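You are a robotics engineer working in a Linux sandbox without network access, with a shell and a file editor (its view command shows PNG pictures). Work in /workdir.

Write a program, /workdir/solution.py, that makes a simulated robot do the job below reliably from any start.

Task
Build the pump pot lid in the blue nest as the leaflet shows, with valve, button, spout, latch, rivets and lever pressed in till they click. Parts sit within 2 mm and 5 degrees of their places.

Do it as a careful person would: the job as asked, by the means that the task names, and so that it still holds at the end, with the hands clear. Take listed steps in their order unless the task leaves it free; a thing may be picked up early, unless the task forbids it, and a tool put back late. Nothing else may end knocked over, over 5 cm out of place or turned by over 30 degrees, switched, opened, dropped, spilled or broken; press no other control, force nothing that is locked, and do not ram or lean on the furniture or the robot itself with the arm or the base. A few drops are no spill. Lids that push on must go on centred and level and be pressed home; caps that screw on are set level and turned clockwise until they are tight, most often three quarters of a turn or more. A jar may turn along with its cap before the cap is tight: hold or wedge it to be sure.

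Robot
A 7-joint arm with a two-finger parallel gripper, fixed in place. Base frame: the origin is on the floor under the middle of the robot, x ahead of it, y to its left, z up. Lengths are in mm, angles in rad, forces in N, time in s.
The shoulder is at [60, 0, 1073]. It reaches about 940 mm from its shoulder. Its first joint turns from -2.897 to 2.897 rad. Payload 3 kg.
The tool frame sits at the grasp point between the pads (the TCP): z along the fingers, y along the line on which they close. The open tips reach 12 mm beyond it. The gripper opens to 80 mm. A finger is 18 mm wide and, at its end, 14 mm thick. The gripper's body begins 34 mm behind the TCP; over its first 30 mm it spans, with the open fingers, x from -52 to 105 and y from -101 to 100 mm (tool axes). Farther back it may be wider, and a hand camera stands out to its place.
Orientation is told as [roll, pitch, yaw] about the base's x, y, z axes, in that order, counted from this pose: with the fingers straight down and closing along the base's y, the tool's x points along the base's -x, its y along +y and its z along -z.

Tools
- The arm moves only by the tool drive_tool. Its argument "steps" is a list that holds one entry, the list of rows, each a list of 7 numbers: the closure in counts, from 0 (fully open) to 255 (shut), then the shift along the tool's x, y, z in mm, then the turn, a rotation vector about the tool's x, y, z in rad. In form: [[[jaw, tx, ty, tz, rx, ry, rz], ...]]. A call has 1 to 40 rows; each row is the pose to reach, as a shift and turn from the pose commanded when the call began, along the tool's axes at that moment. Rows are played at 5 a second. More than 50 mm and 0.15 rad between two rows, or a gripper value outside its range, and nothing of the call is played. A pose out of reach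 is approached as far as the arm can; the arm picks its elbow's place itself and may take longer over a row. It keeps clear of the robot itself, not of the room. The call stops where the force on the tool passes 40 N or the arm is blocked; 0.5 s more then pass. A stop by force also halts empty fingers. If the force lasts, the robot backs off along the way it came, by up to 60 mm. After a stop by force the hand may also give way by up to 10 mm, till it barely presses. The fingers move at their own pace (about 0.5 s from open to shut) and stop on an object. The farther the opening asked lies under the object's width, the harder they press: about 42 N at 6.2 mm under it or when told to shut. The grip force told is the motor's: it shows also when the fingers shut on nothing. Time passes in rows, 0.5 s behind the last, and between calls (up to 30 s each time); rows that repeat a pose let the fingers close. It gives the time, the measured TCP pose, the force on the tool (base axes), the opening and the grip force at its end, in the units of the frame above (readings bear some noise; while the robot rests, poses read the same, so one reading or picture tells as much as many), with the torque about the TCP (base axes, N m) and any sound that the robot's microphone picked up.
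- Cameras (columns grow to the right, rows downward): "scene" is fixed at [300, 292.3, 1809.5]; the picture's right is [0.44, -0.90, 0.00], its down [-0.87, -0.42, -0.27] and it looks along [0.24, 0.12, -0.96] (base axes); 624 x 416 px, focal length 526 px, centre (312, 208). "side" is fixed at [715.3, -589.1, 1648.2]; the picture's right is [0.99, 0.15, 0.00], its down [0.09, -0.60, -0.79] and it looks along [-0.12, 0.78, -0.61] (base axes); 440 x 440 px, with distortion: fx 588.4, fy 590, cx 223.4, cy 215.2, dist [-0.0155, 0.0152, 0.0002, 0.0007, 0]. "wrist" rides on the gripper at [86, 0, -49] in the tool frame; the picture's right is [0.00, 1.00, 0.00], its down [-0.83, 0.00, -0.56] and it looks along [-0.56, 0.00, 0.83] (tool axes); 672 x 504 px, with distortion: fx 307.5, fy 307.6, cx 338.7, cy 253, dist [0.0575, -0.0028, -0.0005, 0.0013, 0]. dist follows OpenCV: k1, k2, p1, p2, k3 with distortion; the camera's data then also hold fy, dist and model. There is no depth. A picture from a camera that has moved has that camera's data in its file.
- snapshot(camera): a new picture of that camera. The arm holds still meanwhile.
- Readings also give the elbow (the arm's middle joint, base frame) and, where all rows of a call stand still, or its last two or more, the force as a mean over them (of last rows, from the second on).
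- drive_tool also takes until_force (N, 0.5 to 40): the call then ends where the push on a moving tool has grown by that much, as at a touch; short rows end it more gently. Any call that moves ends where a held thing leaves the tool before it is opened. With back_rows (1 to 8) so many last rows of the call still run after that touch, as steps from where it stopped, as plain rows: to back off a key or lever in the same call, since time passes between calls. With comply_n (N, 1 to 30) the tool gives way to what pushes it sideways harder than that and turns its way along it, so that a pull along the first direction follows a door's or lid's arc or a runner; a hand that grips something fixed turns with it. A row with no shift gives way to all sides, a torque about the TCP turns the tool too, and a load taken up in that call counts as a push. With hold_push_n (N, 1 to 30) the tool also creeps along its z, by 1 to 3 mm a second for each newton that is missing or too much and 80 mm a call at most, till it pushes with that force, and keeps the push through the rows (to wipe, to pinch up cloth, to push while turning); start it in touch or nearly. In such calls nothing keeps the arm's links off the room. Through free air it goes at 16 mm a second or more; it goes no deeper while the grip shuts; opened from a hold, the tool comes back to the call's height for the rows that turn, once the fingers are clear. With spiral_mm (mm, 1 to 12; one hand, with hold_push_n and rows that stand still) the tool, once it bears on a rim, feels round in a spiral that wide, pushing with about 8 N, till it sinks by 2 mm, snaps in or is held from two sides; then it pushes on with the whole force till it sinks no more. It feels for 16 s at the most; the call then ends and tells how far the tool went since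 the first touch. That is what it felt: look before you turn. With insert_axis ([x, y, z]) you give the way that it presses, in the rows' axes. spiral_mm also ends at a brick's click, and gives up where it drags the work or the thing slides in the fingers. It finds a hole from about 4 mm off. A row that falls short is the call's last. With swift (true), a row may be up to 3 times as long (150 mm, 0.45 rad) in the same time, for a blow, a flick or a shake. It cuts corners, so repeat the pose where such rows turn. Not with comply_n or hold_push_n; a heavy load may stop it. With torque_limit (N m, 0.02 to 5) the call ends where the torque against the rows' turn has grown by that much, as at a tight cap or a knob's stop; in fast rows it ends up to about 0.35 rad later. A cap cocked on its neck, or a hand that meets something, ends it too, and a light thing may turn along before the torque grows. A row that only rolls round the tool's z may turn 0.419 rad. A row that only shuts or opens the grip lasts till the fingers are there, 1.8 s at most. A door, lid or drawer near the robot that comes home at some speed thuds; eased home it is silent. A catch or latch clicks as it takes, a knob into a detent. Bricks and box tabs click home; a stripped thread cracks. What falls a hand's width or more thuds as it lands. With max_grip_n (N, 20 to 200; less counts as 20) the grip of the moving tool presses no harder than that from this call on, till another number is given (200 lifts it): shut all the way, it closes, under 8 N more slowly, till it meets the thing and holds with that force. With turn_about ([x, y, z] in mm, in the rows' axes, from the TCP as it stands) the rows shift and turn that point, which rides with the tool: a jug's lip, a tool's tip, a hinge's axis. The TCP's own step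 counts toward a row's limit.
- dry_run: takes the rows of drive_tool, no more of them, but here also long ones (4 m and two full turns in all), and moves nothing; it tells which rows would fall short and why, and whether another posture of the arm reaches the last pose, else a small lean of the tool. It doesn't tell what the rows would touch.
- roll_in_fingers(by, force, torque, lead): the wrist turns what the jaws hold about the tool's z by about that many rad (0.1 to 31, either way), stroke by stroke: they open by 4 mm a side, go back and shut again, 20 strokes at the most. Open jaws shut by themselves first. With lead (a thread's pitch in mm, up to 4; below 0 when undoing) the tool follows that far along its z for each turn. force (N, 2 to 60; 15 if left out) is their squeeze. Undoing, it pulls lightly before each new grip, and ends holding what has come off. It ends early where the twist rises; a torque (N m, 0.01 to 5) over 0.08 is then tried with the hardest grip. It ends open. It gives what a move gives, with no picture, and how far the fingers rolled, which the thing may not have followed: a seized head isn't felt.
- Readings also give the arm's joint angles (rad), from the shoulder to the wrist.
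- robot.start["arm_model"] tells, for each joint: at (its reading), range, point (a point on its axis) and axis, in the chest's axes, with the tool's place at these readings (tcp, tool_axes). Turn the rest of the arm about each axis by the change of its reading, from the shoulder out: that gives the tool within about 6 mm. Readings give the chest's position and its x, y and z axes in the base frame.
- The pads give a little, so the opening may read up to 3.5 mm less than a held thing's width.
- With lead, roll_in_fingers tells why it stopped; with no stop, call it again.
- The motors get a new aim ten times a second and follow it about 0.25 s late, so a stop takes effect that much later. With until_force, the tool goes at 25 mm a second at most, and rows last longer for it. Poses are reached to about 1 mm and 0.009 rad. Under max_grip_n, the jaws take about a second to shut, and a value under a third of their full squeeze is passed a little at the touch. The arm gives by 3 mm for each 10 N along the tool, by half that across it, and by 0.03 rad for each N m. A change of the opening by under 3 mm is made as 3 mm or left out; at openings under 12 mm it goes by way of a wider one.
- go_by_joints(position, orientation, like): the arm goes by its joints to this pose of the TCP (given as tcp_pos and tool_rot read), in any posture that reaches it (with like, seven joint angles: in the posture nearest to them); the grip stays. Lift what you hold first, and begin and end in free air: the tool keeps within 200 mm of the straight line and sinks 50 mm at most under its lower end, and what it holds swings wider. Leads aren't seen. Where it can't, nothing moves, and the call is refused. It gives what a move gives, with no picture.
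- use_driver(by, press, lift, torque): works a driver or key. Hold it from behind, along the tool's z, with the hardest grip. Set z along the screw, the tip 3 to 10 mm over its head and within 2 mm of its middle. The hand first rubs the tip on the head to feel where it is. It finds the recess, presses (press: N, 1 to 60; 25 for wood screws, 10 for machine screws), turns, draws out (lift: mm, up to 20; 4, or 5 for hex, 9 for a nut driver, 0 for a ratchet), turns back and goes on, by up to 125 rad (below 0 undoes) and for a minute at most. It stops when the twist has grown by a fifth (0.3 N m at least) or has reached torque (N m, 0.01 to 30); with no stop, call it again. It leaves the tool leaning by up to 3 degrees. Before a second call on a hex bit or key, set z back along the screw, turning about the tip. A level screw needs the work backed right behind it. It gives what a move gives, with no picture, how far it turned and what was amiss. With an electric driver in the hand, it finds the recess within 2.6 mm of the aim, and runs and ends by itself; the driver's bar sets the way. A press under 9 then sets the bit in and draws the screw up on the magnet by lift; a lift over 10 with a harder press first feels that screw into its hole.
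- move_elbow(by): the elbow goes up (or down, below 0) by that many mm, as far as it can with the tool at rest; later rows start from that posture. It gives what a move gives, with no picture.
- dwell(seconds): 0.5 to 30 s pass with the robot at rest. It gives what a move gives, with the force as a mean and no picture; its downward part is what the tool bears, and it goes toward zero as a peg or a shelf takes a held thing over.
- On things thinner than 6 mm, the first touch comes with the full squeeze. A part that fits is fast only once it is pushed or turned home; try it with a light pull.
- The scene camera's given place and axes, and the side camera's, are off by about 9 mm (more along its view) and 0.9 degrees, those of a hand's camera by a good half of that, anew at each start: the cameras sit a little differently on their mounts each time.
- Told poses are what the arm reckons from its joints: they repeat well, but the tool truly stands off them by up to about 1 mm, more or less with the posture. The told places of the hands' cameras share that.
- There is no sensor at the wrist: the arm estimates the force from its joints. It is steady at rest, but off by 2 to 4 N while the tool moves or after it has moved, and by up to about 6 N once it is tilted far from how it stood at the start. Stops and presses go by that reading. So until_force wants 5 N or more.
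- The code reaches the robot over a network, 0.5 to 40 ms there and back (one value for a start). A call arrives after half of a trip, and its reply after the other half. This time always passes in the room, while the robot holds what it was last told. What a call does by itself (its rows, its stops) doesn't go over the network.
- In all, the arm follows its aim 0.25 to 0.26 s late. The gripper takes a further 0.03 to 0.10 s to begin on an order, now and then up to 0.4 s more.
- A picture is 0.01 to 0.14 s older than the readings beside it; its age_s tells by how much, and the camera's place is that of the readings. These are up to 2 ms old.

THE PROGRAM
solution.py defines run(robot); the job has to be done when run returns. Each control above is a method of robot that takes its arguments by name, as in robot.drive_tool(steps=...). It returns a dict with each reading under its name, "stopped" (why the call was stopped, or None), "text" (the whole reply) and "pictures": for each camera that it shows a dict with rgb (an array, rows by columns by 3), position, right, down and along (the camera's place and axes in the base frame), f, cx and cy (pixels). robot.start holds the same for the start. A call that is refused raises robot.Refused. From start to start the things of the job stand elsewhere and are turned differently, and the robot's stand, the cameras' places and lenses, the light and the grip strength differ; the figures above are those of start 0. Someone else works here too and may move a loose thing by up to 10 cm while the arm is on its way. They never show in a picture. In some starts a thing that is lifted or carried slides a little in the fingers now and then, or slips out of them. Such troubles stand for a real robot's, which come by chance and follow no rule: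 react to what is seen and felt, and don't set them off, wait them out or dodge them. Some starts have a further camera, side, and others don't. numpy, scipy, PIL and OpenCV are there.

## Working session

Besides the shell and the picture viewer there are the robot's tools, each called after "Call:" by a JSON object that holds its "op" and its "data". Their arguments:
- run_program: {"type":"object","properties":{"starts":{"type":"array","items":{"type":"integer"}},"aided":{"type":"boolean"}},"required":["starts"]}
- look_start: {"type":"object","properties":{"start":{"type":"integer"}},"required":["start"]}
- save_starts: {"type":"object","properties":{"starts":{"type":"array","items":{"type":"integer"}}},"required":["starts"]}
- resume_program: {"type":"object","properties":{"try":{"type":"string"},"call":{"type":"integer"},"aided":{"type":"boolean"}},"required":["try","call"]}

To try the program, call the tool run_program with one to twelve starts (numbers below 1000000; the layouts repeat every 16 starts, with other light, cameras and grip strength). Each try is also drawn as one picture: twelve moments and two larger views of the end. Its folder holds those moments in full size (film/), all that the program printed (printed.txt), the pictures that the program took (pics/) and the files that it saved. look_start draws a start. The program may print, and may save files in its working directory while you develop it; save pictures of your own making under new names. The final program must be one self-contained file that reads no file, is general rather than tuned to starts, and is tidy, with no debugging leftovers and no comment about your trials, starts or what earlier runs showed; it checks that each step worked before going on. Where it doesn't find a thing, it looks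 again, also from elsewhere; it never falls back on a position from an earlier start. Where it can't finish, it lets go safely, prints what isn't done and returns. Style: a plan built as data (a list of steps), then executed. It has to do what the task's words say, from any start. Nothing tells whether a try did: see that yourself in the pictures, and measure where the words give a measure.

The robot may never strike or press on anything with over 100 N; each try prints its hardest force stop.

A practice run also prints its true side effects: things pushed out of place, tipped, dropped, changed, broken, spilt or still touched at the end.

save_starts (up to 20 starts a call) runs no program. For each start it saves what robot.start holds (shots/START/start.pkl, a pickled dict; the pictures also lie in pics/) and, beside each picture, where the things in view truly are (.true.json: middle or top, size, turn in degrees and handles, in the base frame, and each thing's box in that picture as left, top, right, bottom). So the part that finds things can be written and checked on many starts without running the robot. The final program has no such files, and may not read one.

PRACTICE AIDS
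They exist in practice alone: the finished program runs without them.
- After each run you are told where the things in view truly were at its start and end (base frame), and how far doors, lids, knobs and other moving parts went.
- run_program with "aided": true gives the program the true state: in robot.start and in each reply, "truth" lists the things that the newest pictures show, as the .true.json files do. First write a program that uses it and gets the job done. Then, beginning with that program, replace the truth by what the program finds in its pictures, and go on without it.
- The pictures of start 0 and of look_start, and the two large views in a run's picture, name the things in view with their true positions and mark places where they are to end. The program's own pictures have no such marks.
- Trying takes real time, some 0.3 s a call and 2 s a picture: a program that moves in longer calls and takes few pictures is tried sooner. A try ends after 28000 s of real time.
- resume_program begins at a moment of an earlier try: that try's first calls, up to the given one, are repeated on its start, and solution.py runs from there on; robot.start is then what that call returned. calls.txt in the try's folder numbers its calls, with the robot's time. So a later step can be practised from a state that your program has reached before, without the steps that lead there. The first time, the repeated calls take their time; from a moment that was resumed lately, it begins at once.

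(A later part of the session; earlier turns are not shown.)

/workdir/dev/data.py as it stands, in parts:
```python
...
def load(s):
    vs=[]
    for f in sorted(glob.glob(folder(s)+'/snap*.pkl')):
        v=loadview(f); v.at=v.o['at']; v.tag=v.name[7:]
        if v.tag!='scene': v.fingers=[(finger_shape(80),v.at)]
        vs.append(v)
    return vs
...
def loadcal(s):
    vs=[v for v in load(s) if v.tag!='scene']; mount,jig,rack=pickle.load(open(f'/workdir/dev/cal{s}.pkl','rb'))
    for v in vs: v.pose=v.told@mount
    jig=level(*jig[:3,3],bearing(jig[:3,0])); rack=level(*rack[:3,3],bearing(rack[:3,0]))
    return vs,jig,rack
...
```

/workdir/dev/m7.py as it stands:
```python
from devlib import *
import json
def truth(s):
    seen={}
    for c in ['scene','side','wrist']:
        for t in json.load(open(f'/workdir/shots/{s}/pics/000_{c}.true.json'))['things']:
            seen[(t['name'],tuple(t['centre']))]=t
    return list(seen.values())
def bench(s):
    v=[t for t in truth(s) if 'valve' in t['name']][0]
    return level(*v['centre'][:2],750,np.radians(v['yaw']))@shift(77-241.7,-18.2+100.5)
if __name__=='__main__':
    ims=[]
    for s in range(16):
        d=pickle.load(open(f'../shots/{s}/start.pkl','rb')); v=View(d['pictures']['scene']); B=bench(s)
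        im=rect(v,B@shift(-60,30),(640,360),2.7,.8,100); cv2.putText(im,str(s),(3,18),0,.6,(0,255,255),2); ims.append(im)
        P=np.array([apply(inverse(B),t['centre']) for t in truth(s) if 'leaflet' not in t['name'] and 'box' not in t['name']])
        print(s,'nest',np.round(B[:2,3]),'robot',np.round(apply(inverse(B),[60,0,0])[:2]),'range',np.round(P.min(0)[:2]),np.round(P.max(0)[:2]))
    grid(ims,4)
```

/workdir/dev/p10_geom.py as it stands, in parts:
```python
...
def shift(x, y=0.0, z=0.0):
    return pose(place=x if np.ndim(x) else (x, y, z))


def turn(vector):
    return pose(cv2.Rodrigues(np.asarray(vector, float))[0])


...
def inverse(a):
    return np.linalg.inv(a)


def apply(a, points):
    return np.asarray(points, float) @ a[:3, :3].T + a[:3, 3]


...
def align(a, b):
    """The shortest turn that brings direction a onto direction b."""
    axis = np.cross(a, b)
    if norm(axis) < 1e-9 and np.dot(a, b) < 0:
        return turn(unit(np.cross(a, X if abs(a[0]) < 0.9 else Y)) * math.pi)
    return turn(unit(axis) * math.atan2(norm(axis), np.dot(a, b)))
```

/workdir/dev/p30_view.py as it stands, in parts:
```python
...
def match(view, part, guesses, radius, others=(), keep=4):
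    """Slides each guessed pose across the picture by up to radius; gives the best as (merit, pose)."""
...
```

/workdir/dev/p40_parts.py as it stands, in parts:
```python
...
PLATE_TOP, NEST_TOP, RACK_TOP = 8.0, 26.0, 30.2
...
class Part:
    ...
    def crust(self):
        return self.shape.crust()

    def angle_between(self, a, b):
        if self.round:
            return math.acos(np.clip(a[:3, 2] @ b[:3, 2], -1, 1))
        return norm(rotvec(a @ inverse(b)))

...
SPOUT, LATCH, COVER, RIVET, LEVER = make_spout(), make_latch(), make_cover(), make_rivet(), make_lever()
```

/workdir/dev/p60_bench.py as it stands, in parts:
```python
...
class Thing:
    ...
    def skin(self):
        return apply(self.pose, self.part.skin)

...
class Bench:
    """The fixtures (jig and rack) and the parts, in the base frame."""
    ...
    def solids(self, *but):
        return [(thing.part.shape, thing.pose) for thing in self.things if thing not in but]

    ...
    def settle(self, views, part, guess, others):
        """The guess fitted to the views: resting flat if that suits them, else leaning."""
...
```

```bash
cd /workdir/dev; cat p80_scout.py
```

```text
# ---------------------------------------------------------------------------
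# Going about over the bench and looking at it
# ---------------------------------------------------------------------------

CAMERA = shift(86, 0, -49) @ turn(Y * -math.radians(34)) @ turn(Z * math.pi / 2)
BENCH_HEIGHT = 750.0
HEADROOM = 20.0

# Place in the jig's frame, distance, the tool's yaw from the arm's heading, and its lean.
NEST_VIEWS = [((0, -20, 15), 230, yaw, lean) for yaw, lean in ((-1.5, 0.55), (0.0, 0.0), (1.5, 0.0), (3.0, 0.6))]
BENCH_VIEWS = [((-200, -10, 0), 340, 3.0, 0.6), ((220, -10, 0), 340, 3.0, 0.6),
               ((250, -40, 0), 340, 0.0, 0.5), ((-280, -20, 0), 340, 0.0, 0.5)]


def find_jig(view):
    """The jig's pose from a fixed camera's picture, or None."""
    blue = cv2.GaussianBlur(colour_share(view.rgb, "blue"), (0, 0), 1) > 0.5
    _, _, sizes, centres = cv2.connectedComponentsWithStats(blue.astype(np.uint8))
    best, most = None, 0.6
    for size, place in zip(sizes[1:, 4], view.on_level(centres, BENCH_HEIGHT + NEST_TOP)[1:]):
        if 1500 < size * (norm(place - view.eye) / view.focal[0]) ** 2 < 9000:
            guesses = [level(*place[:2], BENCH_HEIGHT, yaw) for yaw in np.arange(72) * math.tau / 72]
            for _, guess in match(view, JIG, guesses, 20, keep=2):
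                where = fit([view], JIG, guess, (20, 20, 1, 0.002, 0.002, 0.2), reaches=(3, 2, 2))
                score = agreement([view], JIG, where)
                if score > most:
                    best, most = level(*where[:3, 3], bearing(where[:3, 0])), score
    return best


SHOTS = [0]  #dbg
def say(*a):  #dbg
    print(*[(("[" + " ".join(f"{k:.1f}" if abs(k) > .15 else f"{k:.2f}".replace("0.", ".") for k in x) + "]") if isinstance(x, np.ndarray) else f"{x:.2f}" if isinstance(x, float) else x) for x in a], file=open("say.txt", "a"))  #dbg
def keep(view, tag, items):  #dbg
    pickle.dump(dict(picture=view.picture, pose=view.pose, tool=view.tool, opening=view.opening, items=[(p.name, w) for p, w in items]), open(f"v{view.number:03d}{tag}.pkl", "wb"))  #dbg
import pickle  #dbg
np.set_printoptions(suppress=True, linewidth=200)  #dbg
class Scout:
    """Moves the hand through free air and keeps the knowledge of the bench up to date."""

    def __init__(self, robot):
        self.robot, self.arm = robot, Arm(robot)
        self.mount, self.bench, self.views = np.eye(4), None, []
        self.load, self.held = None, None

    def snap(self):
        self.arm.rest()
        reply = self.robot.snapshot(camera="wrist")
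        picture = reply["pictures"]["wrist"]
        self.truth = reply.get("truth", [])  #dbg
        view = View(picture, self.mount)
        view.tool = view.told @ inverse(CAMERA)
        view.fingers = [(finger_shape(round(self.arm.opening)), view.tool)]
        self.arm.learn(view.tool)
        view.picture, view.opening, view.number = picture, self.arm.opening, SHOTS[0]; SHOTS[0] += 1  #dbg
        return view

    def cross(self, goal, opening, headroom, like):
        """Goes up and across to over the goal, as low as the things on the way allow; by the joints if given a posture."""
        arm, terrain = self.arm, Terrain(self.bench, self.bench.things)
        outline = np.vstack([HAND_BODY, finger_points(round(arm.opening)), finger_points(round(opening or arm.opening)),
                             *([apply(self.held, self.load.part.skin)] if self.load else [])])
        height = min(arm.at[2, 3], goal[2, 3])
        for _ in range(12):
            start, over = (raised(where, max(0.0, height - where[2, 3])) for where in (arm.at, goal))
            sweep = [] if like is None else arm.sweep_between(start, over, like)
            way = [arm.model.forward(joints)[0] for joints in sweep] or [start, *arm.between(start, over, 12.0, 0.08)]
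            lacks = [headroom - terrain.clearance(terrain.wide, where, outline)[0] for where in way]
            if max(lacks) < 2:
                break
            height = max(max(height, where[2, 3]) + lack for where, lack in zip(way, lacks) if lack > 0)
        if start[2, 3] > arm.at[2, 3] + 3:
            arm.rise(start[2, 3] - arm.at[2, 3])
        if opening is not None and arm.counts(opening) != arm.jaw:
            arm.set_jaws(opening)
        return arm.sweep(sweep, over) if sweep else arm.move(over)

    def travel(self, tool, above=0.0, opening=None):
        """Goes to a height above the pose, in a posture from which the tool can come straight down to it."""
        arm, goal = self.arm, raised(tool, above)
        like, arrived = arm.model.posture(tool).joints, False
        for way in [(HEADROOM + more, like) for more in (0, 25, 55, 100)] + [(HEADROOM, None)]:
            with contextlib.suppress(self.robot.Refused):
                arrived = self.cross(goal, opening, *way)
                break
            say("REFUSED", way[0], arm.at[:3, 3], goal[:3, 3], like)  #dbg
        if not arrived or arm.aim[2, 3] > goal[2, 3] + 2 and not arm.move(goal, until_force=12):
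            raise Trouble(f"the {self.load.part.name} slipped out" if self.load and arm.emptied else "the hand was held up on its way")

    def viewpoint(self, place, distance, yaw, lean):
        """A tool pose near this yaw and lean from which the camera has the place in its middle."""
        terrain = Terrain(self.bench, self.bench.things)
        heading = bearing(place - self.arm.model.shoulder)
        choices = itertools.product(heading + np.arange(-1.8, 3.4, 0.3), (0.6, 0.45, 0.3, 0.15, 0.0, -0.15), (0, 25, 50, 90))
        for choice in sorted(choices, key=lambda c: abs(c[0] - yaw) + 3 * abs(c[1] - lean) + c[2] / 40):
            tool = tool_pose((0, 0, 0), *choice[:2])
            tool = shift(place - apply(tool @ CAMERA, Z * (distance + choice[2]))) @ tool
            if terrain.hand_clearance(tool, round(self.arm.opening)) > HEADROOM and self.arm.model.posture(tool).margin > 0.25:
                return tool
        raise Trouble("there is no place to look from")

    def look(self, place, distance, lean, yaw=None, opening=None):
        self.travel(self.viewpoint(place, distance, self.arm.yaw if yaw is None else yaw, lean), opening=opening)
        return self.snap()

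    def tour(self, stations):
        views = []
        for spot, distance, yaw, lean in stations:
            place = apply(self.bench.jig.pose, spot)
            views.append(self.look(place, distance, lean, bearing(place - self.arm.model.shoulder) + yaw, FULL_OPENING))
        return views

    def locate_jig(self):
        """Finds the jig with the fixed camera, swinging the arm aside if it is in the way."""
        picture, home = self.robot.start["pictures"]["scene"], self.arm.at
        for swing in (-0.7, 0.7, None):
            jig = find_jig(View(picture))
            if jig is not None:
                self.bench = Bench(jig, self.arm.model.shoulder)
                return
            if swing is not None:
                self.arm.move(shift(self.arm.model.shoulder) @ turn(Z * swing) @ shift(-self.arm.model.shoulder) @ home)
                picture = self.robot.snapshot(camera="scene")["pictures"]["scene"]
        raise Trouble("the jig isn't to be seen")

    def refine_mount(self, views, reaches):
        """Fits the camera's mount and the fixtures' places together."""
        fixtures = self.bench.fixtures

        def unpack(state):
            poses = [nudge(thing.pose, np.r_[x, y, state[6], 0, 0, yaw])
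                     for thing, (x, y, yaw) in zip(fixtures, state[7:].reshape(-1, 3))]
            return self.mount @ nudge(np.eye(4), state[:6]), poses

        def sights(state):
            mount, poses = unpack(state)
            return [(view, view.told @ mount, thing.part.shape, where, view.fingers)
                    for view in views for thing, where in zip(fixtures, poses)]

        self.mount, poses = unpack(adjust(sights, [6, 6, 6, 0.01, 0.01, 0.01, 10] + [10, 10, 0.05] * len(fixtures), reaches))
        for thing, where in zip(fixtures, poses):
            thing.pose = where
        for view in views:
            view.pose = view.told @ self.mount
        self.bench.lay_grid()

    def calibrate(self):
        """Learns how the camera truly sits on the hand, from pictures of the jig taken all round it."""
        views, jig = self.tour(NEST_VIEWS), self.bench.jig
        slopes, places = [np.c_[np.zeros((3, 3)), 0.1 * np.eye(3)]], [np.zeros(3)]
        for view in views:
            for _, guess in match(view, JIG, [jig.pose], 35, keep=1):
                seen = fit([view], JIG, guess, (10, 10, 10, 0.01, 0.01, 0.05), reaches=(6, 4, 2, 2))
                slopes.append(np.c_[np.eye(3), -view.told[:3, :3]])
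                places.append(seen[:3, 3])
        if len(places) < 4:
            raise Trouble("the jig isn't where the fixed camera showed it")
        solution = np.linalg.lstsq(np.vstack(slopes), np.concatenate(places), rcond=None)[0]
        self.mount, jig.pose = shift(solution[3:]), level(*solution[:3], bearing(seen[:3, 0]))
        self.refine_mount(views, (5, 3, 2))
        if agreement(views, JIG, jig.pose) < LIKELY:
            raise Trouble("the pictures of the jig don't agree")
        self.views = views

    def survey(self, parts):
        """Finds the rack and these parts."""
        bench = self.bench
        self.views += self.tour(BENCH_VIEWS)
        bench.chart(self.views)
        bench.rack = rack = bench.find(self.views, RACK)
        if rack is not None:
            rack.pose = level(*rack.pose[:2, 3], bench.top, bearing(rack.pose[:3, 0]))
            bench.fixtures.append(rack)
            self.views.append(self.look(rack.middle, 200, 0.3))
        self.refine_mount(self.views, (4, 3, 2, 2))
        for part in sorted(parts, key=SEARCH_ORDER.index):
            thing = bench.find(self.views, part)
            if thing is not None:
                bench.parts.append(thing)
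        bench.chart(self.views)
        for view in self.views: keep(view, "survey", [])  #dbg
        self.dump("survey")  #dbg
        say("mount", self.mount[:3, 3], "top", bench.top, " ".join(f"{t.part.name[:3]}{t.score:.2f}" for t in bench.things))  #dbg

    def dump(self, tag):  #dbg
        b = self.bench  #dbg
        pickle.dump(dict(jig=b.jig.pose, room=b.room, foreign=b.foreign, area=b.area, mount=self.mount, at=self.arm.at, start={k: v for k, v in self.robot.start.items() if k != "pictures"}, fixtures=[(t.part.name, t.pose) for t in b.fixtures], parts=[(t.part.name, t.pose) for t in b.parts]), open(f"state_{tag}.pkl", "wb"))  #dbg
    def err(self, part, where):  #dbg
        m = apply(where, part.middle)  #dbg
        return min((m - t["centre"] for t in self.truth if t["name"].endswith(part.name)), key=norm, default=np.zeros(0)).round(1)  #dbg
    def inspect(self, thing):
        """The thing as two close pictures show it, there or near by; None if they don't."""
        bench, part = self.bench, thing.part
        for _ in range(2):
            views = [self.look(thing.middle, 150 + part.radius, lean) for lean in (0.6, 0.0)]
            seen = [bench.settle(views, part, thing.pose, bench.solids())]
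            if seen[-1].score < SURE:
                seen.append(bench.examine(views, part, thing.middle, 0.5 * part.radius + 5, bench.solids()))
            if seen[-1] is None or seen[-1].score < SURE:
                seen.append(bench.find(views, part))
            best = max(filter(None, seen), key=lambda thing: thing.score)
            bench.polish(best)
            say("inspect", part.name, views[0].number, [t and round(float(t.score), 2) for t in seen], difference(best.pose, thing.pose)[:3], "err", self.err(part, best.pose))  #dbg
            for view in views: keep(view, "inspect", [(part, best.pose)])  #dbg
            if best.score < LIKELY + 0.08:
                return None
            if norm(best.middle - thing.middle) < 40:
                break
            thing = best
        return best

    def search(self, part, near):
        """Looks for the part round a place, and then all over the bench."""
        bench = self.bench
        around = [(apply(inverse(bench.jig.pose), near), 280, yaw, 0.45) for yaw in (0.0, 1.5)]
        for stations in (around, BENCH_VIEWS, NEST_VIEWS):
            views = self.tour(stations)
            thing = bench.find(views, part)
            for view in views: keep(view, "search", [])  #dbg
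            say("search", part.name, thing and thing.score)  #dbg
            thing = thing and self.inspect(thing)
            if thing is not None:
                return thing
        raise Trouble(f"the {part.name} isn't to be found")

    def measure(self, thing):
        """Finds the thing afresh, wherever it has got to."""
        self.bench.parts.remove(thing)
        try:
            seen = self.inspect(thing) or self.search(thing.part, thing.middle)
            thing.pose, thing.views = seen.pose, seen.views
        finally:
            self.bench.parts.append(thing)

    def locate(self, thing):
        """Measures the thing, and then those near it that its pictures don't show where they were."""
        self.measure(thing)
        for other in [other for other in self.bench.parts if other is not thing and self.bench.is_gone(thing.views, other)]:
            say("GONE", other.part.name)  #dbg
            with contextlib.suppress(Trouble):
                self.measure(other)
```

```bash
cd /workdir/dev; cat p85_worker.py p90_main.py
```

```text
# ---------------------------------------------------------------------------
# Handling a part
# ---------------------------------------------------------------------------

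HOVER = 50.0
TOUCH = 8.0
SOFT_GRIP, FIRM_GRIP = 20, 200
SLIDES = (1.5, 3.0, 4.5, 6.0, 8.0)
TIPS = [turn(axis * angle) for axis, angle in ((X, 0.05), (X, -0.05), (Y, 0.06), (Y, -0.06))]
PECKS = (0 * X, 0 * X, 1.3 * X, -1.3 * X, 1.3 * Y, -1.3 * Y)


class Handler(Scout):
    """Takes a part, carries it and sets it down. held is the load's pose in the tool's frame."""

    def take(self, thing, move):
        arm, part = self.arm, thing.part
        self.travel(move.source @ move.tool, HOVER, move.hold.opening)
        view, others = self.snap(), self.bench.solids(thing)
        if len(view.visible(part.shape, move.source, view.in_the_way(others, thing.middle, part.radius))) > 20:
            seen = fit([view], part, move.source, (0.3, 0.3, 0.2, 0.003, 0.003, 0.01), others, (3, 2))
            score = edge_match([view], part, seen, others)
            say(" hover", view.number, score, difference(seen, move.source)[:3])  #dbg
            keep(view, "hover", [(part, seen)])  #dbg
            if score < 0.35:
                raise Trouble(f"the {part.name} isn't where it was")
            move.source = seen
        grip = move.source @ move.tool
        if not (arm.move(raised(grip, 8), until_force=TOUCH + 2) and arm.move(grip, step=2.5, until_force=TOUCH)):
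            if arm.at[2, 3] > grip[2, 3] + 1.5:
                raise Trouble(f"the fingers met something at the {part.name}")
        arm.set_jaws(0, max_grip_n=SOFT_GRIP if part in (SPRING, BELLOWS) else FIRM_GRIP)
        say(" grip", arm.opening, move.hold.width, difference(arm.at, grip)[:3])  #dbg
        if not max(0.8, move.hold.width - 4.5) < arm.opening < move.hold.width + 1.5:
            arm.set_jaws(move.hold.opening)
            raise Trouble(f"the fingers didn't get the {part.name}")
        self.bench.parts.remove(thing)
        self.load, self.width, arm.emptied = thing, arm.opening, False
        self.held = shift(apply(inverse(arm.at), grip[:3, 3]) * (1, 0, 1)) @ inverse(move.tool)
        arm.rise(30, until_force=20)

    def holding(self):
        return not self.arm.emptied and self.arm.opening > max(0.5 * self.width, self.width - 6)

    def let_go(self, where, opening):
        """Opens the fingers and lifts them clear; the load is then expected at this pose."""
        self.load.pose = where
        self.bench.parts.append(self.load)
        self.load = None
        self.arm.set_jaws(opening)
        self.arm.rise(35, until_force=20)

    def see_load(self, view, move):
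        """Measures how the load sits in the fingers, where it may have tipped, or slid downward at any time."""
        part, guess = self.load.part, view.tool @ self.held
        if not self.holding():
            raise Trouble(f"the {part.name} slipped out")
        ways = [-Z] + [way for way in [-guess[:3, :3] @ move.source[2, :3]] if way[2] > -0.9]
        ways += [unit(sum(ways))] * (len(ways) - 1)
        spread = (0.4, 0.3, 0.4, 0.03, 0.02, 0.01)
        tipped = [view.tool @ tip @ self.held for tip in TIPS]
        slid = [shift(way * length) @ guess for way in ways for length in SLIDES]
        seen, score = best_fit([view], part, [guess, *tipped, *slid], spread, pivot=view.tool)
        if score < 0.6:
            guesses = [seen, *(shift(way * length) @ where for way in ways for length in SLIDES for where in tipped)]
            seen, score = best_fit([view], part, guesses, spread, pivot=view.tool)
        say(" load", view.number, score, difference(seen, guess)[:3], rotvec(inverse(view.tool) @ seen @ inverse(self.held)), "err", self.err(part, seen))  #dbg
        if score > 0.35:
            self.held = inverse(view.tool) @ seen
        elif move.berth.base is not None:
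            keep(view, "aim", [(part, seen)])  #dbg
            raise Trouble(f"the {part.name} sits askew in the fingers")

    def aim(self, move):
        """The load's goal, measured from here."""
        view, base, part = self.snap(), move.berth.base, self.load.part
        self.see_load(view, move)
        load = view.tool @ self.held
        if base is None:
            keep(view, "aim", [(part, load)])  #dbg
            return move.target
        others = [*self.bench.solids(base), (part.shape, load)]
        seen = fit([view], base.part, base.pose, (0.4, 0.4, 0.2, 0.002, 0.002, 0.004), others, (3, 2, 2))
        say(" base", edge_match([view], base.part, seen, others), difference(seen, base.pose))  #dbg
        keep(view, "aim", [(part, load), (base.part, seen)])  #dbg
        return seen @ inverse(base.pose) @ move.target

    def lower(self, move):
        """Lowers the load into its berth and gives its pose there."""
        arm, berth, target = self.arm, move.berth, move.target

        def tool_at(height):
            return raised(target, height) @ inverse(self.held)

        def is_in():
            height = (arm.at @ self.held)[2, 3] - target[2, 3]
            return berth.base is None or height < max(move.short + 2.5, min(berth.entry - 3, 6))

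        for peck in PECKS[:None if berth.tips else 2]:
            for _ in range(3):
                self.travel(tool_at(move.short), berth.entry + 16 - move.short)
                target = self.aim(move)
                if norm(difference(tool_at(berth.entry + 16), arm.aim) * (1, 1, 0, 60, 60, 60)) < 3:
                    break
            target = shift(arm.at[:3, :3] @ peck * (1, 1, 0)) @ target
            for height, step in ((berth.entry + 8, 45), (berth.entry + 3, 2.5), (move.short - 1.5 * (move.short == 0), 2.5)):
                if not arm.move(tool_at(height), step=step, until_force=TOUCH):
                    break
            say(" down", difference(arm.at, tool_at(0))[:3], arm.force, LOG[-1][-1])  #dbg
            if not self.holding():
                raise Trouble(f"the {self.load.part.name} slipped out")
            if not is_in() and not berth.tips:
                arm.feel_in(4)
                say(" FEEL", difference(arm.at, tool_at(0))[:3], arm.force, [l[-40:] for l in LOG[-1][-1]])  #dbg
            if is_in():
                return target
            arm.move(tool_at(berth.entry + 16), until_force=20)
        raise Trouble(f"the {self.load.part.name} doesn't go in")

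    def put_back(self, move):
        """Sets the load down where it came from; if it has fallen, it is expected under the hand."""
        where, part = move.source, self.load.part
        if self.holding():
            with contextlib.suppress(Trouble):
                self.travel(where @ inverse(self.held), part.peg + 15)
            self.arm.move(raised(where, 0.5) @ inverse(self.held), step=3.0, until_force=TOUCH)
        if not self.holding():
            below = apply(self.arm.at @ self.held, part.middle)
            where = level(*below[:2], self.bench.height(below)) @ part.rests[0]
        self.let_go(where, move.hold.opening)

    def carry(self, thing, move, forces=()):
        """Takes the thing to the move's berth and presses it in with these forces; True if it got there."""
        say(" move", thing.part.name, move.cost, "w", move.hold.width, "lean", *[round(math.degrees(math.acos(min(1, -(w @ move.tool)[2, 2]))) * np.sign((w @ move.tool)[2, 0])) for w in (move.source, move.target)], "short", move.short, move.berth.base.part.name.upper() if move.berth.base else "ASIDE")  #dbg
        try:
            self.take(thing, move)
            target = self.lower(move)
        except Trouble as trouble:
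            print(f"Trying again, as {trouble}.")
            say("TROUBLE", trouble)  #dbg
            if self.load is not None:
                self.put_back(move)
            return False
        if forces and move.short < 1.5 and self.arm.at[2, 2] < -0.95:
            self.arm.press(forces)
            say(" pressed", (self.arm.at @ self.held)[2, 3] - target[2, 3])  #dbg
        self.let_go(target, move.hold.opening)
        return True

    def push(self, thing, forces):
        """Presses on the thing's top with the fingertips: shut, or on the cover open to the width of its collar."""
        arm, opening = self.arm, 52 if thing.part is COVER else 0
        top = apply(thing.pose, thing.part.crown) + Z * TIP
        terrain = Terrain(self.bench, [other for other in self.bench.things if other is not thing])
        tools = [tool_pose(top, yaw) for yaw in bearing(top - arm.model.shoulder) + np.arange(-1.5, 3.0, 0.1)]
        tool = max(tools, key=lambda tool: min(terrain.clearance(terrain.easy, tool, finger_points(opening))[0], 4)
                   + min(terrain.clearance(terrain.wide, tool, HAND_BODY)[0], 10) - 0.1 * abs(arm.model.split(tool)[1] - arm.yaw))
        self.travel(tool, 22, opening)
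        if arm.move(raised(tool, 12), until_force=TOUCH):
            arm.move(raised(tool, -1.5), step=2.5, until_force=TOUCH)
        say(" touch", thing.part.name, arm.at[2, 3] - top[2], arm.force, LOG[-1][-1])  #dbg
        arm.press(forces)
        say(" pushed", arm.at[2, 3] - top[2], arm.force)  #dbg
        arm.move(raised(tool, 30))


# ---------------------------------------------------------------------------
# Building
# ---------------------------------------------------------------------------

FIRM, LIGHT = (12, 19, 25, 30, 33, 36), (12, 16)
TRIES = 12


class Builder(Handler):
    def __init__(self, robot):
        super().__init__(robot)
        self.clicked = []

    def spare_clicks(self):
        """How many more parts were heard to click in, and not to pop out, than have been built in."""
        return self.arm.clicks - self.arm.pops - len(self.clicked)

    def sockets(self, thing):
        """The free holes of the rack in which this thing could stand, unless it stands in one."""
        bench, part = self.bench, thing.part
        berths = [Berth(bench.rack.pose @ socket, bench.rack, part.peg - part.proud, 7.0)
                  for socket in part.sockets if bench.rack and not bench.in_rack(thing)]
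        return [berth for berth in berths
                if all(other is thing or other.distance(berth.pose[None, :3, 3])[0] > 8 for other in bench.parts)]

    def next_move(self, thing, seats):
        """What to move next, and how: the thing toward a seat or the rack, or first a neighbour that hinders the hand."""
        bench = self.bench
        near = sorted((other for other in bench.parts if other is not thing and thing.gap_to(other) < HAND_ROOM
                       and not bench.in_rack(other)), key=thing.gap_to)
        for limit, (count, mover) in itertools.product((HARD, 3 * HARD), enumerate([thing, *near])):
            move = Planner(bench, self.arm, thing, without=near[:count]).best_move(seats, self.sockets(thing), limit)
            if move and mover is not thing:
                self.locate(mover)
                move = Planner(bench, self.arm, mover).move_aside(limit=limit, shunned=[thing])
            if move:
                return mover, move
        raise Trouble(f"there is no way to take the {thing.part.name}")

    def is_ready(self, thing, steps):
        """Whether the thing is out of the way and will be easy to build in when its turn comes."""
        bench, seats, to_come = self.bench, {JIG: self.bench.jig.pose}, []
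        if thing.part.sockets and bench.rack:
            return bench.in_rack(thing)
        if thing.gap_to(bench.jig) < 8:
            return False
        for step in steps:
            seats[step.part] = seats[step.base] @ step.seat
            if step.part is thing.part:
                break
            to_come.append(Thing(step.part, seats[step.part]))
        return bench.from_nest(thing) > NEST_ROOM or bool(Planner(bench, self.arm, thing, to_come).move_between(
            thing.pose, [Berth(seats[thing.part], slack=10)], EASY))

    def stage(self, thing, steps):
        """Brings the thing to the rack or to a bare place, as far as there is a way."""
        for _ in range(TRIES):
            self.locate(thing)
            if self.is_ready(thing, steps):
                return
            self.carry(*self.next_move(thing, []))

    def prepare(self, steps):
        """Stands the pegs in the rack and clears the nest, while there is still room for the hand to lean."""
        bench = self.bench
        for part, count in collections.Counter(step.part for step in steps).items():
            for _ in range(count - sum(thing.part is part for thing in bench.parts)):
                with contextlib.suppress(Trouble):
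                    bench.parts.append(self.search(part, bench.jig.middle))
        for _ in range(2):
            for thing in sorted(bench.parts, key=lambda thing: (-thing.part.radius, bench.from_nest(thing))):
                with contextlib.suppress(Trouble):
                    if not self.is_ready(thing, steps):
                        self.stage(thing, steps)
        self.dump("prepared")  #dbg

    def settle_lid(self):
        """Presses the lid back down in the nest; a push on the spout's bracket can tip it."""
        for thing in self.clicked:
            if thing.part is BUTTON:
                self.push(thing, LIGHT)

    def misfit(self, thing, seat):
        """Looks at the thing in its seat. Gives how far it is beside and above it, and how well it matches there."""
        bench, part, base = self.bench, thing.part, seat.base
        views = [self.look(thing.middle, 140 + part.radius, lean) for lean in (0.0, 0.6)]
        others = bench.solids(base)
        under = fit(views, base.part, base.pose, (0.4, 0.4, 0.2, 0.002, 0.002, 0.004), others, (3, 2, 2))
        goal = under @ inverse(base.pose) @ seat.pose
        guesses = [raised(goal, height) for height in (0, 2.5, 5, 8)]
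        seen, score = best_fit(views, part, guesses, (1, 1, 1, 0.02, 0.02, 0.03), bench.solids(thing))
        off = difference(seen, goal)
        say(" SEATED", part.name, views[0].number, score, "base", edge_match(views, base.part, under, others), off[:3], "tilt", math.degrees(tilt(seen)), "yaw", off[5] * 57.3, "err", self.err(part, seen))  #dbg
        for view in views: keep(view, "seated", [(part, seen), (base.part, under)])  #dbg
        thing.pose = seen @ inverse(goal) @ seat.pose
        return norm(off[:2]) + part.radius * tilt(seen) / 3, off[2], score

    def finish(self, thing, seat, step):
        """Pushes the thing home if it needs that; True if it then sits as it should."""
        if step.clicks:
            if self.spare_clicks() < 1 and not seat.tips:
                self.push(thing, FIRM)
            if self.spare_clicks() < 1:
                return False
            with contextlib.suppress(Trouble):
                if self.misfit(thing, seat)[2] < 0.3:
                    self.measure(thing)
            return norm(difference(thing.pose, seat.pose)[:3]) < 9
        beside, above, score = self.misfit(thing, seat)
        if thing.part is COVER and (above > 1.8 or beside > 2.2):
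            self.push(thing, LIGHT)
            beside, above, score = self.misfit(thing, seat)
        return score > 0.4 and beside < 2.6 and above < 2.2

    def advance(self, thing, seat, step):
        """Makes the next move toward the thing's seat; True once it sits there."""
        self.locate(thing)
        mover, move = self.next_move(thing, [seat])
        if move.berth is not seat:
            self.carry(mover, move)
            return False
        if self.carry(thing, move, FIRM if step.clicks else ()) and self.finish(thing, seat, step):
            return True
        if step.part in (LATCH, SPOUT):
            self.settle_lid()
        return False

    def build(self, step):
        bench = self.bench
        base = next(thing for thing in bench.fixtures if thing.part is step.base)
        seat = Berth(base.pose @ step.seat, base, step.entry, step.slack, step.tips)
        if all(thing.part is not step.part for thing in bench.parts):
            bench.parts.append(self.search(step.part, bench.jig.middle))
        thing = min((thing for thing in bench.parts if thing.part is step.part), key=bench.from_nest)
        setbacks = 0
        for _ in range(TRIES):
            try:
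                if self.advance(thing, seat, step):
                    break
            except Trouble as trouble:
                say("SETBACK", trouble)  #dbg
                setbacks += 1
                if setbacks > 2:
                    raise
        else:
            raise Trouble(f"the {step.part.name} won't go in")
        thing.pose = level(*thing.pose[:2, 3], seat.pose[2, 3], bearing((seat if step.part.round else thing).pose[:3, 0]))
        bench.parts.remove(thing)
        bench.fixtures.append(thing)
        self.clicked += [thing] * step.clicks

    def secure(self):
        """Presses the clicked parts in again, the latest first, if one of them was heard to come loose."""
        for thing in self.clicked[::-1] * 2:
            if self.spare_clicks() < 0 and thing.part not in (SPOUT, VALVE):
                self.push(thing, FIRM)
        if self.spare_clicks() < 0:
            raise Trouble("a part has come loose again")

    def withdraw(self):
        """Sets down what the fingers hold and takes the hand well clear."""
        if self.load is not None:
            self.arm.move(raised(self.arm.aim, self.bench.top - self.arm.at[2, 3]), step=5.0, until_force=TOUCH)
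            self.let_go(self.arm.at @ self.held, self.arm.opening + 2 * JAW_GAP)
        self.arm.rise(max(0.0, BENCH_HEIGHT + 260 - self.arm.at[2, 3]), until_force=20)


# ---------------------------------------------------------------------------
# The plan
# ---------------------------------------------------------------------------

@dataclasses.dataclass
class Step:
    """A part, what it goes on and where; how far it goes in, and how far short of that it may be let go.

    tips tells that the seat juts out of the nest, so that pressing beside its hole would tip the lid.
    """
    part: Part
    base: Part
    seat: np.ndarray
    entry: float
    slack: float = 0.0
    clicks: bool = False
    tips: bool = False


PLAN = [
    Step(HOUSING, JIG, shift(0, 0, 12), entry=19),
    Step(VALVE, HOUSING, shift(0, 0, 28.5), entry=10, clicks=True),
    Step(SPRING, HOUSING, shift(0, 0, 18), entry=23, slack=2),
    Step(BELLOWS, HOUSING, shift(0, 0, 18), entry=33, slack=2),
    Step(BUTTON, HOUSING, shift(0, 0, 58.6), entry=7, clicks=True),
    Step(LATCH, HOUSING, shift(0, 58.3, 53.6), entry=21, slack=10, clicks=True),
    Step(SPOUT, HOUSING, shift(0, -81, 38), entry=24.8, clicks=True, tips=True),
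    Step(COVER, HOUSING, shift(0, 0, 50.8), entry=24),
    *(Step(RIVET, COVER, shift(*place, 11.6), entry=12.5, slack=5, clicks=True) for place in RIVET_PLACES),
    Step(LEVER, COVER, shift(42, 0, 11.8), entry=7.2, clicks=True),
]


def run(robot):
    builder, to_do = Builder(robot), list(PLAN)
    try:
        builder.locate_jig()
        builder.calibrate()
        builder.survey([step.part for step in PLAN])
        builder.prepare(PLAN)
        while to_do:
            builder.build(to_do[0])
            builder.secure()
            del to_do[0]
        print("The lid is built.")
    except (Trouble, robot.Refused) as trouble:
        print(f"Stopped, as {trouble}. Not done: {', '.join(step.part.name for step in to_do)}.")
    finally:  #dbg
        builder.dump("end")  #dbg
        open("log.txt", "w").write("\n".join(" ".join(map(str, row)) for row in LOG))  #dbg
    with contextlib.suppress(robot.Refused):
        builder.withdraw()
```

```bash
cd /workdir/dev; for f in d1.py d4.py d5.py st.py s1.py show.py ed.py devlib.py; do echo "### $f"; cat $f; done; ls /workdir /workdir/tries | head -80
```

```text
### d1.py
from st import *
from multiprocessing import Pool
def one(s):
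    t=time.time()
    if s.isdigit():
        s=int(s); vs,jig,rack=loadcal(s); views=[v for v in vs if v.tag in('cal','sur','rack')]
    else:
        w,b=restore(s,'survey'); views=w.views; jig=b.jig.pose; s=int(s.split('start')[1])%16
    b=Bench(jig,np.array([60,0,1073.])); b.chart(views); b.rack=r=b.find(views,RACK); b.fixtures.append(r); r.pose=level(*r.pose[:2,3],b.top,bearing(r.pose[:3,0])); txt=[]; tr=truths(s)
    for part in sorted([st.part for st in PLAN],key=SEARCH_ORDER.index):
        th=b.find(views,part)
        if th is None: txt.append('MISSING '+part.name); continue
        b.parts.append(th); e=min(norm(c-th.middle) for p,c,_ in tr if p is part)
        txt.append(f'{part.name[:2]}{th.score*100:.0f}'+(f' E{e:.0f}' if e>3 else ''))
    b.chart(views)
    pickle.dump(([(th.part.name,th.pose) for th in b.parts],b.room,b.foreign),open(f'found{s}.pkl','wb'))
    return ' '.join(txt)+f' {time.time()-t:.0f}s',chart(b)
if __name__=='__main__':
    S=sys.argv[1:] or [str(k) for k in range(16)]
    R=Pool(2).map(one,S,1)
    for s,r in zip(S,R): print(s,r[0])
    grid([r[1] for r in R],4)
### d4.py
from data import *
vs,jig,rack=loadcal(13)
b=Bench(jig,np.array([60,0,1073.])); c=apply(jig,(0,-4,21)); part=SPOUT; others=b.solids()
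G=b.poses_in_nest(part); print(len(G))
res=[]
for names in (('018','019'),('002','006','005')):
    views=[v for n in names for v in vs if n in v.name]
    for k,v in enumerate(views[:2]):
        t=time.time(); M=match(v,part,G,15,others,30); t1=time.time()
        F=[b.settle(views,part,g,others) for m,g in M]
        i=np.argsort([-f.score for f in F])[:4]
        print(v.name,[(int(j),round(float(M[j][0]),2),round(float(F[j].score),2),apply(inverse(jig),F[j].middle).round(0).tolist(),F[j].pose[2,:3].round(1).tolist()) for j in i],round(t1-t,1),round(time.time()-t1,1))
        res.append(overlay(v,[(part.shape,F[i[0]].pose,others)],v.project(c),50,3.5))
grid(res,4)
### d5.py
from data import *
vs,jig,rack=loadcal(13)
b=Bench(jig,np.array([60,0,1073.])); c=apply(jig,(0,-4,21)); part=SPOUT; others=b.solids()
views=[v for n in ('018','019','002','006','005','003') for v in vs if n in v.name]
F=[]
for up in [(s*a,bb,z) for s in(-1,1) for a,bb in ((.8,.5),(.68,.68)) for z in (.2,.35)]:
  for yaw in np.arange(24)*math.tau/24:
    R=turn(Z*yaw)@align(unit(up),Z); g=shift(c-apply(R,part.middle))@R
    F.append((edge_match(views[:3],part,fit(views[:3],part,g,(2,2,2,.1,.1,.1),others,(4,)),others),g))
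F.sort(key=lambda f:-f[0]); R=[fit(views,part,g,(5,5,5,.3,.3,.3),others,(6,4,3,2,2)) for _,g in F[:10]]
best=max(R,key=lambda g:edge_match(views,part,g,others))
print([round(edge_match([v],part,best,others),2) for v in views],colour_match(views,part,best,others),apply(inverse(jig),apply(best,part.middle)).round(1),best[2,:3].round(2),b.gap(part,best))
pickle.dump(best,open('true13.pkl','wb'))
grid([overlay(v,[(part.shape,best,others)],v.project(c),50,3.5) for v in views],3)
### st.py
from show import *
class R:
    def __init__(s,start): s.start=start
def restore(run,tag='end'):
    run=glob.glob(f'/workdir/runs/{run}')[0]; d=pickle.load(open(f'{run}/state_{tag}.pkl','rb'))
    w=Builder(R(d['start'])); b=w.bench=Bench(d['jig'],w.arm.model.shoulder); b.room,b.foreign,b.area=d['room'],d['foreign'],d['area']; w.mount=d['mount']; w.arm.told=w.arm.aim=d['at']
    b.fixtures+=[Thing(NAMES[n],p) for n,p in d['fixtures'][1:]]; b.rack=next((t for t in b.fixtures if t.part is RACK),None); b.parts=[Thing(NAMES[n],p) for n,p in d['parts']]
    w.views=[lv(f) for f in sorted(glob.glob(run+'/v*survey.pkl'))]
    return w,b
def chart(b):
    im=np.dstack([b.area*80,np.minimum(b.room*3,255),np.minimum(b.foreign*2,255)]).astype(np.uint8)
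    for th in b.things: im[b.cells(th.skin)]=255
    return np.ascontiguousarray(im[::-1])
if __name__=='__main__':
    grid([chart(restore(r,'survey')[1]) for r in sys.argv[1:]],2)
### s1.py
# offline planning of the whole sequence
from data import *
from multiprocessing import Pool
class R:
    def __init__(s,k): s.start=pickle.load(open(f'/workdir/shots/{k}/start.pkl','rb'))
def lean(T): return round(math.degrees(math.acos(min(1,-T[2,2])))*(1 if T[2,0]>0 else -1))
class Dry(Builder):
    def locate(s,t): pass
    def dump(s,t): s.txt.append('||')
    def finish(s,*a): s.arm.clicks+=1; return True
    def search(s,p,n): raise Trouble('no '+p.name)
    def carry(s,t,m,f=()):
        b=m.berth.base; out=f"{t.part.name[:3]}{'A' if b is None else 'R' if b.part is RACK else ':'}{m.cost:.1f}"
        l=[lean(x@m.tool) for x in(m.source,m.target)]
        if max(map(abs,l))>5 and b is not None: out+=f'({l[0]},{l[1]})'
        if m.short>.5 and b is not None and b.part is not RACK: out+=f's{m.short:.0f}'
        if b is None or b.part is RACK or m.cost>1.2 or m.short>.5: s.txt.append(out)
        t.pose=m.target; return True
def setup(s):
    mount,jig,rack=pickle.load(open(f'cal{s}.pkl','rb')); jig=level(*jig[:3,3],bearing(jig[:3,0])); rack=level(*rack[:3,3],bearing(rack[:3,0]))
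    found,room,foreign=pickle.load(open(f'found{s}.pkl','rb'))
    w=Dry(R(s)); b=w.bench=Bench(jig,w.arm.model.shoulder); b.rack=Thing(RACK,rack); b.fixtures.append(b.rack); b.room,b.foreign=room,foreign
    b.parts=[Thing(NAMES[n],p) for n,p in found]; w.txt=[]
    return w,b
def one(s):
    w,b=setup(s); t=time.time(); w.prepare(PLAN)
    for step in PLAN:
        try: w.build(step)
        except Trouble as e: w.txt.append(f'FAIL {e}'); break
    return ' '.join(w.txt)+f' {time.time()-t:.0f}s'
if __name__=='__main__':
    S=[int(a) for a in sys.argv[1:]] or range(16)
    for s,r in zip(S,Pool(2).imap(one,S)): print(s,r,flush=True)
### show.py
from data import *
NAMES.update(jig=JIG,rack=RACK)
def lv(f):
    o=pickle.load(open(f,'rb')); v=View(o['picture']); v.pose=o['pose']; v.tool=o['tool']; v.fingers=[(finger_shape(round(o['opening'])),v.tool)]; v.name=os.path.basename(f)[:-4]
    v.items=[(NAMES[n],w) for n,w in o['items']]; return v
def tile(v,size=400,k=1.5,marks=True):
    p,w=v.items[0]; m=apply(w,p.middle); half=max(45,k*p.radius*v.focal[0]/norm(m-v.eye))
    items=[(q.shape,x,[(r.shape,y) for r,y in v.items if r is not q]) for q,x in v.items] if marks else []
    im=overlay(v,items,v.project(m),half,size/2/half); return cv2.resize(im,(size,size))
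if __name__=='__main__':
    run=glob.glob(f'/workdir/runs/{sys.argv[1]}')[0]; fs=[f for a in sys.argv[2:] for f in sorted(glob.glob(f'{run}/v{a}*.pkl'))]
    n=len(fs); cols=min(n,4 if n>6 or n==4 else 3)
    grid([tile(lv(f),int(os.environ.get('S',320 if n>3 else 420)),float(os.environ.get('K',1.6)),not os.environ.get('RAW')) for f in fs],cols)
### ed.py
def sub(f,a,b,n=1):
    s=open(f).read(); assert a in s,(f,a); open(f,'w').write(s.replace(a,b,n))
def between(f,a,b,new):
    s=open(f).read(); i=s.index(a); j=s.index(b,i) if b else len(s); open(f,'w').write(s[:i]+new+s[j:])
### devlib.py
import glob,pickle,os
for _f in sorted(glob.glob('/workdir/dev/p[0-9][0-9]_*.py')):
    exec(compile(open(_f).read(),_f,'exec'))
def loadview(f,mount=None):
    o=pickle.load(open(f,'rb')); v=View(list(o['pictures'].values())[0],mount); v.o=o; v.name=os.path.basename(f)[:-4]; return v
def overlay(v,items,centre=None,half=80,scale=4,gamma=.7,flip=True):
    if centre is None: centre=v.project(items[0][1][:3,3])
    cx,cy=int(centre[0]),int(centre[1])
    im=(255*(v.rgb/255)**gamma).astype(np.uint8)[:,:,::-1]
    M=np.array([[scale,0,(half-cx)*scale],[0,scale,(half-cy)*scale]],float)
    im=cv2.warpAffine(im,M,(int(2*half*scale),int(2*half*scale)),flags=cv2.INTER_CUBIC)
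    for it in items:
        rows=v.visible(it[0],it[1],list(it[2] if len(it)>2 else ())+v.fingers)
        for p in v.project(apply(it[1],rows[:,:3])):
            q=(M[:,:2]@p+M[:,2])*16
            cv2.circle(im,(int(q[0]),int(q[1])),16,(255,0,255),-1,cv2.LINE_AA,4)
    im=np.ascontiguousarray(im[::-1,::-1]) if flip else im
    cv2.putText(im,getattr(v,'name',''),(3,13),0,.45,(0,255,255),1)
    return im
def grid(ims,cols,out='/tmp/a.png'):
    ims=list(ims)
    while len(ims)%cols: ims.append(ims[0]*0)
    cv2.imwrite(out,np.vstack([np.hstack(ims[i:i+cols]) for i in range(0,len(ims),cols)]))
def rect(v,frame,half,pitch,gamma=.7,tick=10):
    xs,ys=(np.arange(-h,h+pitch/2,pitch) for h in half); g=np.stack([*np.meshgrid(xs,ys),np.zeros((len(ys),len(xs)))],-1); im=v.sample(v.project(apply(frame,g)),v.rgb)
    im=np.ascontiguousarray((255*(im/255)**gamma).astype(np.uint8)[::-1,:,::-1])
    for x in range(-int(half[0]//tick)*tick,int(half[0])+1,tick):
        for y in range(-int(half[1]//tick)*tick,int(half[1])+1,tick):
            cv2.drawMarker(im,(int(round((x+half[0])/pitch)),int(round((half[1]-y)/pitch))),(0,255,255) if x and y else (0,0,255),cv2.MARKER_CROSS,5)
    return im
def measure(views,build,p0,free,reaches=(8,5,3,2,2),mountfree=True,jitter=.25,verbose=True):
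    """build(p, view) -> list of (shape, pose). p includes m0..m5"""
    p=dict(p0); nv=len(views); J=np.zeros((nv,6))
    names=list(free)+(['m%d'%i for i in range(6)] if mountfree else [])
    def cam(p,v,j): return nudge(v.told,j*np.r_[1,1,1,.002,.002,.002])@shift(p['m0'],p['m1'],p['m2'])@turn([p['m3'],p['m4'],p['m5']])
    for reach in reaches:
        obs=[]
        for k,v in enumerate(views):
            v.pose=cam(p,v,J[k]); items=build(p,v); ob=[]
            for i,(s,T) in enumerate(items):
                rows,idx=v.visible(s,T,[it for j,it in enumerate(items) if j!=i and not getattr(it[0],'ghost',0)])
                if len(rows)==0: ob.append(None); continue
                px,n=v.trace(rows,T); off,w=v.find_edges(px,n,rows[:,6],reach)
                ob.append((idx,px+off[:,None]*n,n,w))
            obs.append(ob)
        def one(q,k,j):
            v=views[k]; c=cam(q,v,j); r=[]
            for (s,T),ob in zip(build(q,v),obs[k]):
                if ob is None: continue
                rows=s.contour(apply(inverse(T),c[:3,3]))[ob[0]]
                r.append(((v.project(apply(T,rows[:,:3]),c)-ob[1])*ob[2]).sum(1)*np.sqrt(ob[3]))
            return np.concatenate(r) if r else np.zeros(0)
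        for it in range(3):
            nn=len(names); H=np.zeros((nn+6*nv,)*2); g=np.zeros(nn+6*nv); rs=[]
            for k in range(nv):
                r=one(p,k,J[k]); rs.append(r); A=np.zeros((len(r),nn+6*nv))
                for i,nm in enumerate(names):
                    q=dict(p); q[nm]+=1e-4; A[:,i]=(one(q,k,J[k])-r)/1e-4
                if jitter:
                  for i in range(6):
                    j=J[k].copy(); j[i]+=1e-4; A[:,nn+6*k+i]=(one(p,k,j)-r)/1e-4
                w=1/(1+(r/(.2*reach))**2)/1.5**2
                H+=A.T@(A*w[:,None]); g+=A.T@(w*r)
            jj=1/max(jitter,1e-3)**2
            H[nn:,nn:]+=np.eye(6*nv)*jj; g[nn:]+=J.ravel()*jj
            H[:nn,:nn]+=np.eye(nn)*.02
            d=-np.linalg.solve(H,g)
            for i,nm in enumerate(names): p[nm]+=d[i]
            J+=d[nn:].reshape(nv,6)
    for k,v in enumerate(views): v.pose=cam(p,v,J[k])
    sd=np.sqrt(np.diag(np.linalg.inv(H)))
    if verbose:
        print('med|r|',np.round([np.median(abs(r[r!=0])) for r in rs if (r!=0).any()],2),'jitter rms',np.round(J.std(0),2))
        print(', '.join(f'{n}={p[n]:.{4 if sd[i]<.02 and abs(p[n])<4 else 2}f}±{sd[i]:.1g}' for i,n in enumerate(names)))
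    return p
/workdir:
dev
pics
runs
shots
solution.py
start0ls: cannot access '/workdir/tries': No such file or directory
```

```bash
cd /workdir/dev; cat data.py; cat > d6.py <<'E'
from data import *
vs,jig,rack=loadcal(13)
true=pickle.load(open('true13.pkl','rb')); T=inverse(jig)@true
part=SPOUT
def sphere(n):
    k=np.arange(n)+.5; z=1-2*k/n; a=k*2.399963
    return np.c_[np.sqrt(1-z*z)*np.cos(a),np.sqrt(1-z*z)*np.sin(a),z]
com=part.crust.mean(0); print(com,len(part.skin))
g=np.arange(-14,14.1,1.0); XY=np.stack(np.meshgrid(g,g),-1).reshape(-1,2)
def drop(up):
    R=align(up,Z); s=apply(R,part.skin-com)[::2]
    out=((s[None,:,:2]+XY[:,None])**2).sum(-1)>23.2**2
    z=(np.where(out,25.3,8.0)-s[None,:,2]).max(1); k=z.argmin()
    return z[k],XY[k]
t=time.time(); U=sphere(1200); H=np.array([drop(u)[0] for u in U]); print(time.time()-t)
print('true com',apply(T,com),drop(T[2,:3]),np.percentile(H,[0,5,10,20,30,50,80]),(H<drop(T[2,:3])[0]).mean())
near=(U@U.T)>math.cos(.2); loc=[k for k in range(len(U)) if H[k]<=H[near[k]].min()]
for k in sorted(loc,key=lambda k:H[k]): print(U[k].round(2),H[k].round(1))
E
OMP_NUM_THREADS=1 python3 d6.py
```

```text
from devlib import *
from m7 import bench
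import time,sys
def folder(s): return f'/workdir/runs/{"006" if s<8 else "007"}_start{s}'
def load(s):
    vs=[]
    for f in sorted(glob.glob(folder(s)+'/snap*.pkl')):
        v=loadview(f); v.at=v.o['at']; v.tag=v.name[7:]
        if v.tag!='scene': v.fingers=[(finger_shape(80),v.at)]
        vs.append(v)
    return vs
NAMES=dict(housing=HOUSING,spring=SPRING,bellows=BELLOWS,cover=COVER,valve=VALVE,button=BUTTON,spout=SPOUT,latch=LATCH,rivet=RIVET,lever=LEVER)
def truths(s):
    out=[]
    for t in pickle.load(open(folder(s)+'/truth.pkl','rb')):
        n=t['name'].split()[-1]
        if n in NAMES: out.append((NAMES[n],np.array(t['centre'],float),t))
    return out
np.set_printoptions(suppress=True,linewidth=200)
def loadcal(s):
    vs=[v for v in load(s) if v.tag!='scene']; mount,jig,rack=pickle.load(open(f'/workdir/dev/cal{s}.pkl','rb'))
    for v in vs: v.pose=v.told@mount
    jig=level(*jig[:3,3],bearing(jig[:3,0])); rack=level(*rack[:3,3],bearing(rack[:3,0]))
    return vs,jig,rack
def nearest_views(vs,c,n):
    ok=[v for v in vs if v.open_to(c[None],v.fingers)[0] and v.within(v.project(c),30)]
    return sorted(ok,key=lambda v:norm(v.eye-c)+.3*norm(v.project(c)-v.centre))[:n]
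[0.         5.697594   3.79531299] 1522
35.51603388786316
true com [-0.40515736  6.12137653 23.07385974] (np.float64(22.600463430762332), array([ 4., -6.])) [16.36085098 20.29135974 21.23200757 22.45510107 23.33546769 25.8748743  29.7274224 ] 0.21833333333333332
[ 0.02  0.04 -1.  ] 16.4
[-1.    0.03  0.03] 18.8
[ 1.    0.06 -0.03] 19.2
[0.86 0.44 0.25] 21.5
[0.84 0.54 0.07] 21.5
[-0.69  0.73 -0.  ] 22.0
[0.16 0.99 0.  ] 22.5
[-0.06  1.    0.03] 22.5
[ 0.03 -0.92  0.39] 25.8
[ 0.02 -1.   -0.  ] 26.1
[-0.4  -0.81  0.43] 26.6
[ 0.12 -0.66  0.74] 27.5
```

```bash
cd /workdir/dev; cat > d6.py <<'E'
from data import *
vs,jig,rack=loadcal(13)
true=pickle.load(open('true13.pkl','rb')); T=inverse(jig)@true
part=SPOUT
def sphere(n):
    k=np.arange(n)+.5; z=1-2*k/n; a=k*2.399963
    return np.c_[np.sqrt(1-z*z)*np.cos(a),np.sqrt(1-z*z)*np.sin(a),z]
def wedged(part):
    centre=part.crust.mean(0); ups=sphere(600)
    offsets=np.stack(np.meshgrid(*[np.arange(-12,12.1,1.5)]*2),-1).reshape(-1,2).astype(np.float32)
    poses=[]
    for up in ups:
        turned=align(up,Z)@shift(-centre)
        x,y,z=apply(turned,part.skin[::5]).astype(np.float32).T
        beside=(x+offsets[:,:1])**2+(y+offsets[:,1:])**2>23.2**2
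        heights=(np.where(beside,NEST_TOP,PLATE_TOP)-z).max(1)
        low=heights<heights.min()+.1
        poses.append(shift(*offsets[low].mean(0),heights.min())@turned)
    H=np.array([apply(p,centre)[2] for p in poses])
    near=ups@ups.T>math.cos(.22)
    return [p for p,h,n in zip(poses,H,near) if h<H[n].min()+.5]
t=time.time(); W=wedged(part); print(len(W),time.time()-t)
G=[jig@turn(Z*a)@w for w in W for a in np.arange(30)*math.tau/30]
k=np.argmin([part.angle_between(g,true) for g in G]); print(part.angle_between(G[k],true),apply(G[k],part.middle)-apply(true,part.middle))
b=Bench(jig,np.array([60,0,1073.])); c=apply(jig,(0,-4,21)); others=b.solids()
for names in (('018','019'),('002','006','005')):
    views=[v for n in names for v in vs if n in v.name]
    for k,v in enumerate(views):
        t=time.time(); M=match(v,part,G,5,others,12); t1=time.time()
        F=[b.settle(views,part,g,others) for m,g in M]
        i=np.argsort([-f.score for f in F])[:4]
        print(v.name,[(int(j),round(float(M[j][0]),2),round(float(F[j].score),2),round(part.angle_between(F[j].pose,true),2)) for j in i],round(t1-t,1),round(time.time()-t1,1))
E
OMP_NUM_THREADS=1 python3 d6.py
```

```text
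67 0.46837520599365234
0.1362501568341307 [ 0.59879441 -0.6582465  -2.32922075]
snap018spout [(1, 0.5, 0.57, 0.32), (9, 0.48, 0.44, 0.64), (0, 0.55, 0.43, 2.8), (7, 0.48, 0.38, 1.98)] 3.0 0.6
snap019spout [(7, 0.49, 0.66, 0.05), (0, 0.54, 0.57, 0.66), (4, 0.51, 0.48, 0.58), (2, 0.52, 0.48, 1.82)] 3.3 0.9
snap002cal [(2, 0.52, 0.6, 0.45), (0, 0.53, 0.54, 1.76), (10, 0.47, 0.51, 0.79), (5, 0.49, 0.41, 2.99)] 3.3 1.3
snap006cal [(7, 0.5, 0.54, 1.76), (8, 0.5, 0.53, 0.7), (11, 0.49, 0.5, 2.17), (10, 0.49, 0.46, 2.15)] 3.4 1.1
snap005cal [(9, 0.46, 0.67, 0.08), (5, 0.48, 0.56, 0.63), (2, 0.52, 0.54, 1.06), (11, 0.46, 0.44, 2.79)] 3.0 0.8
```

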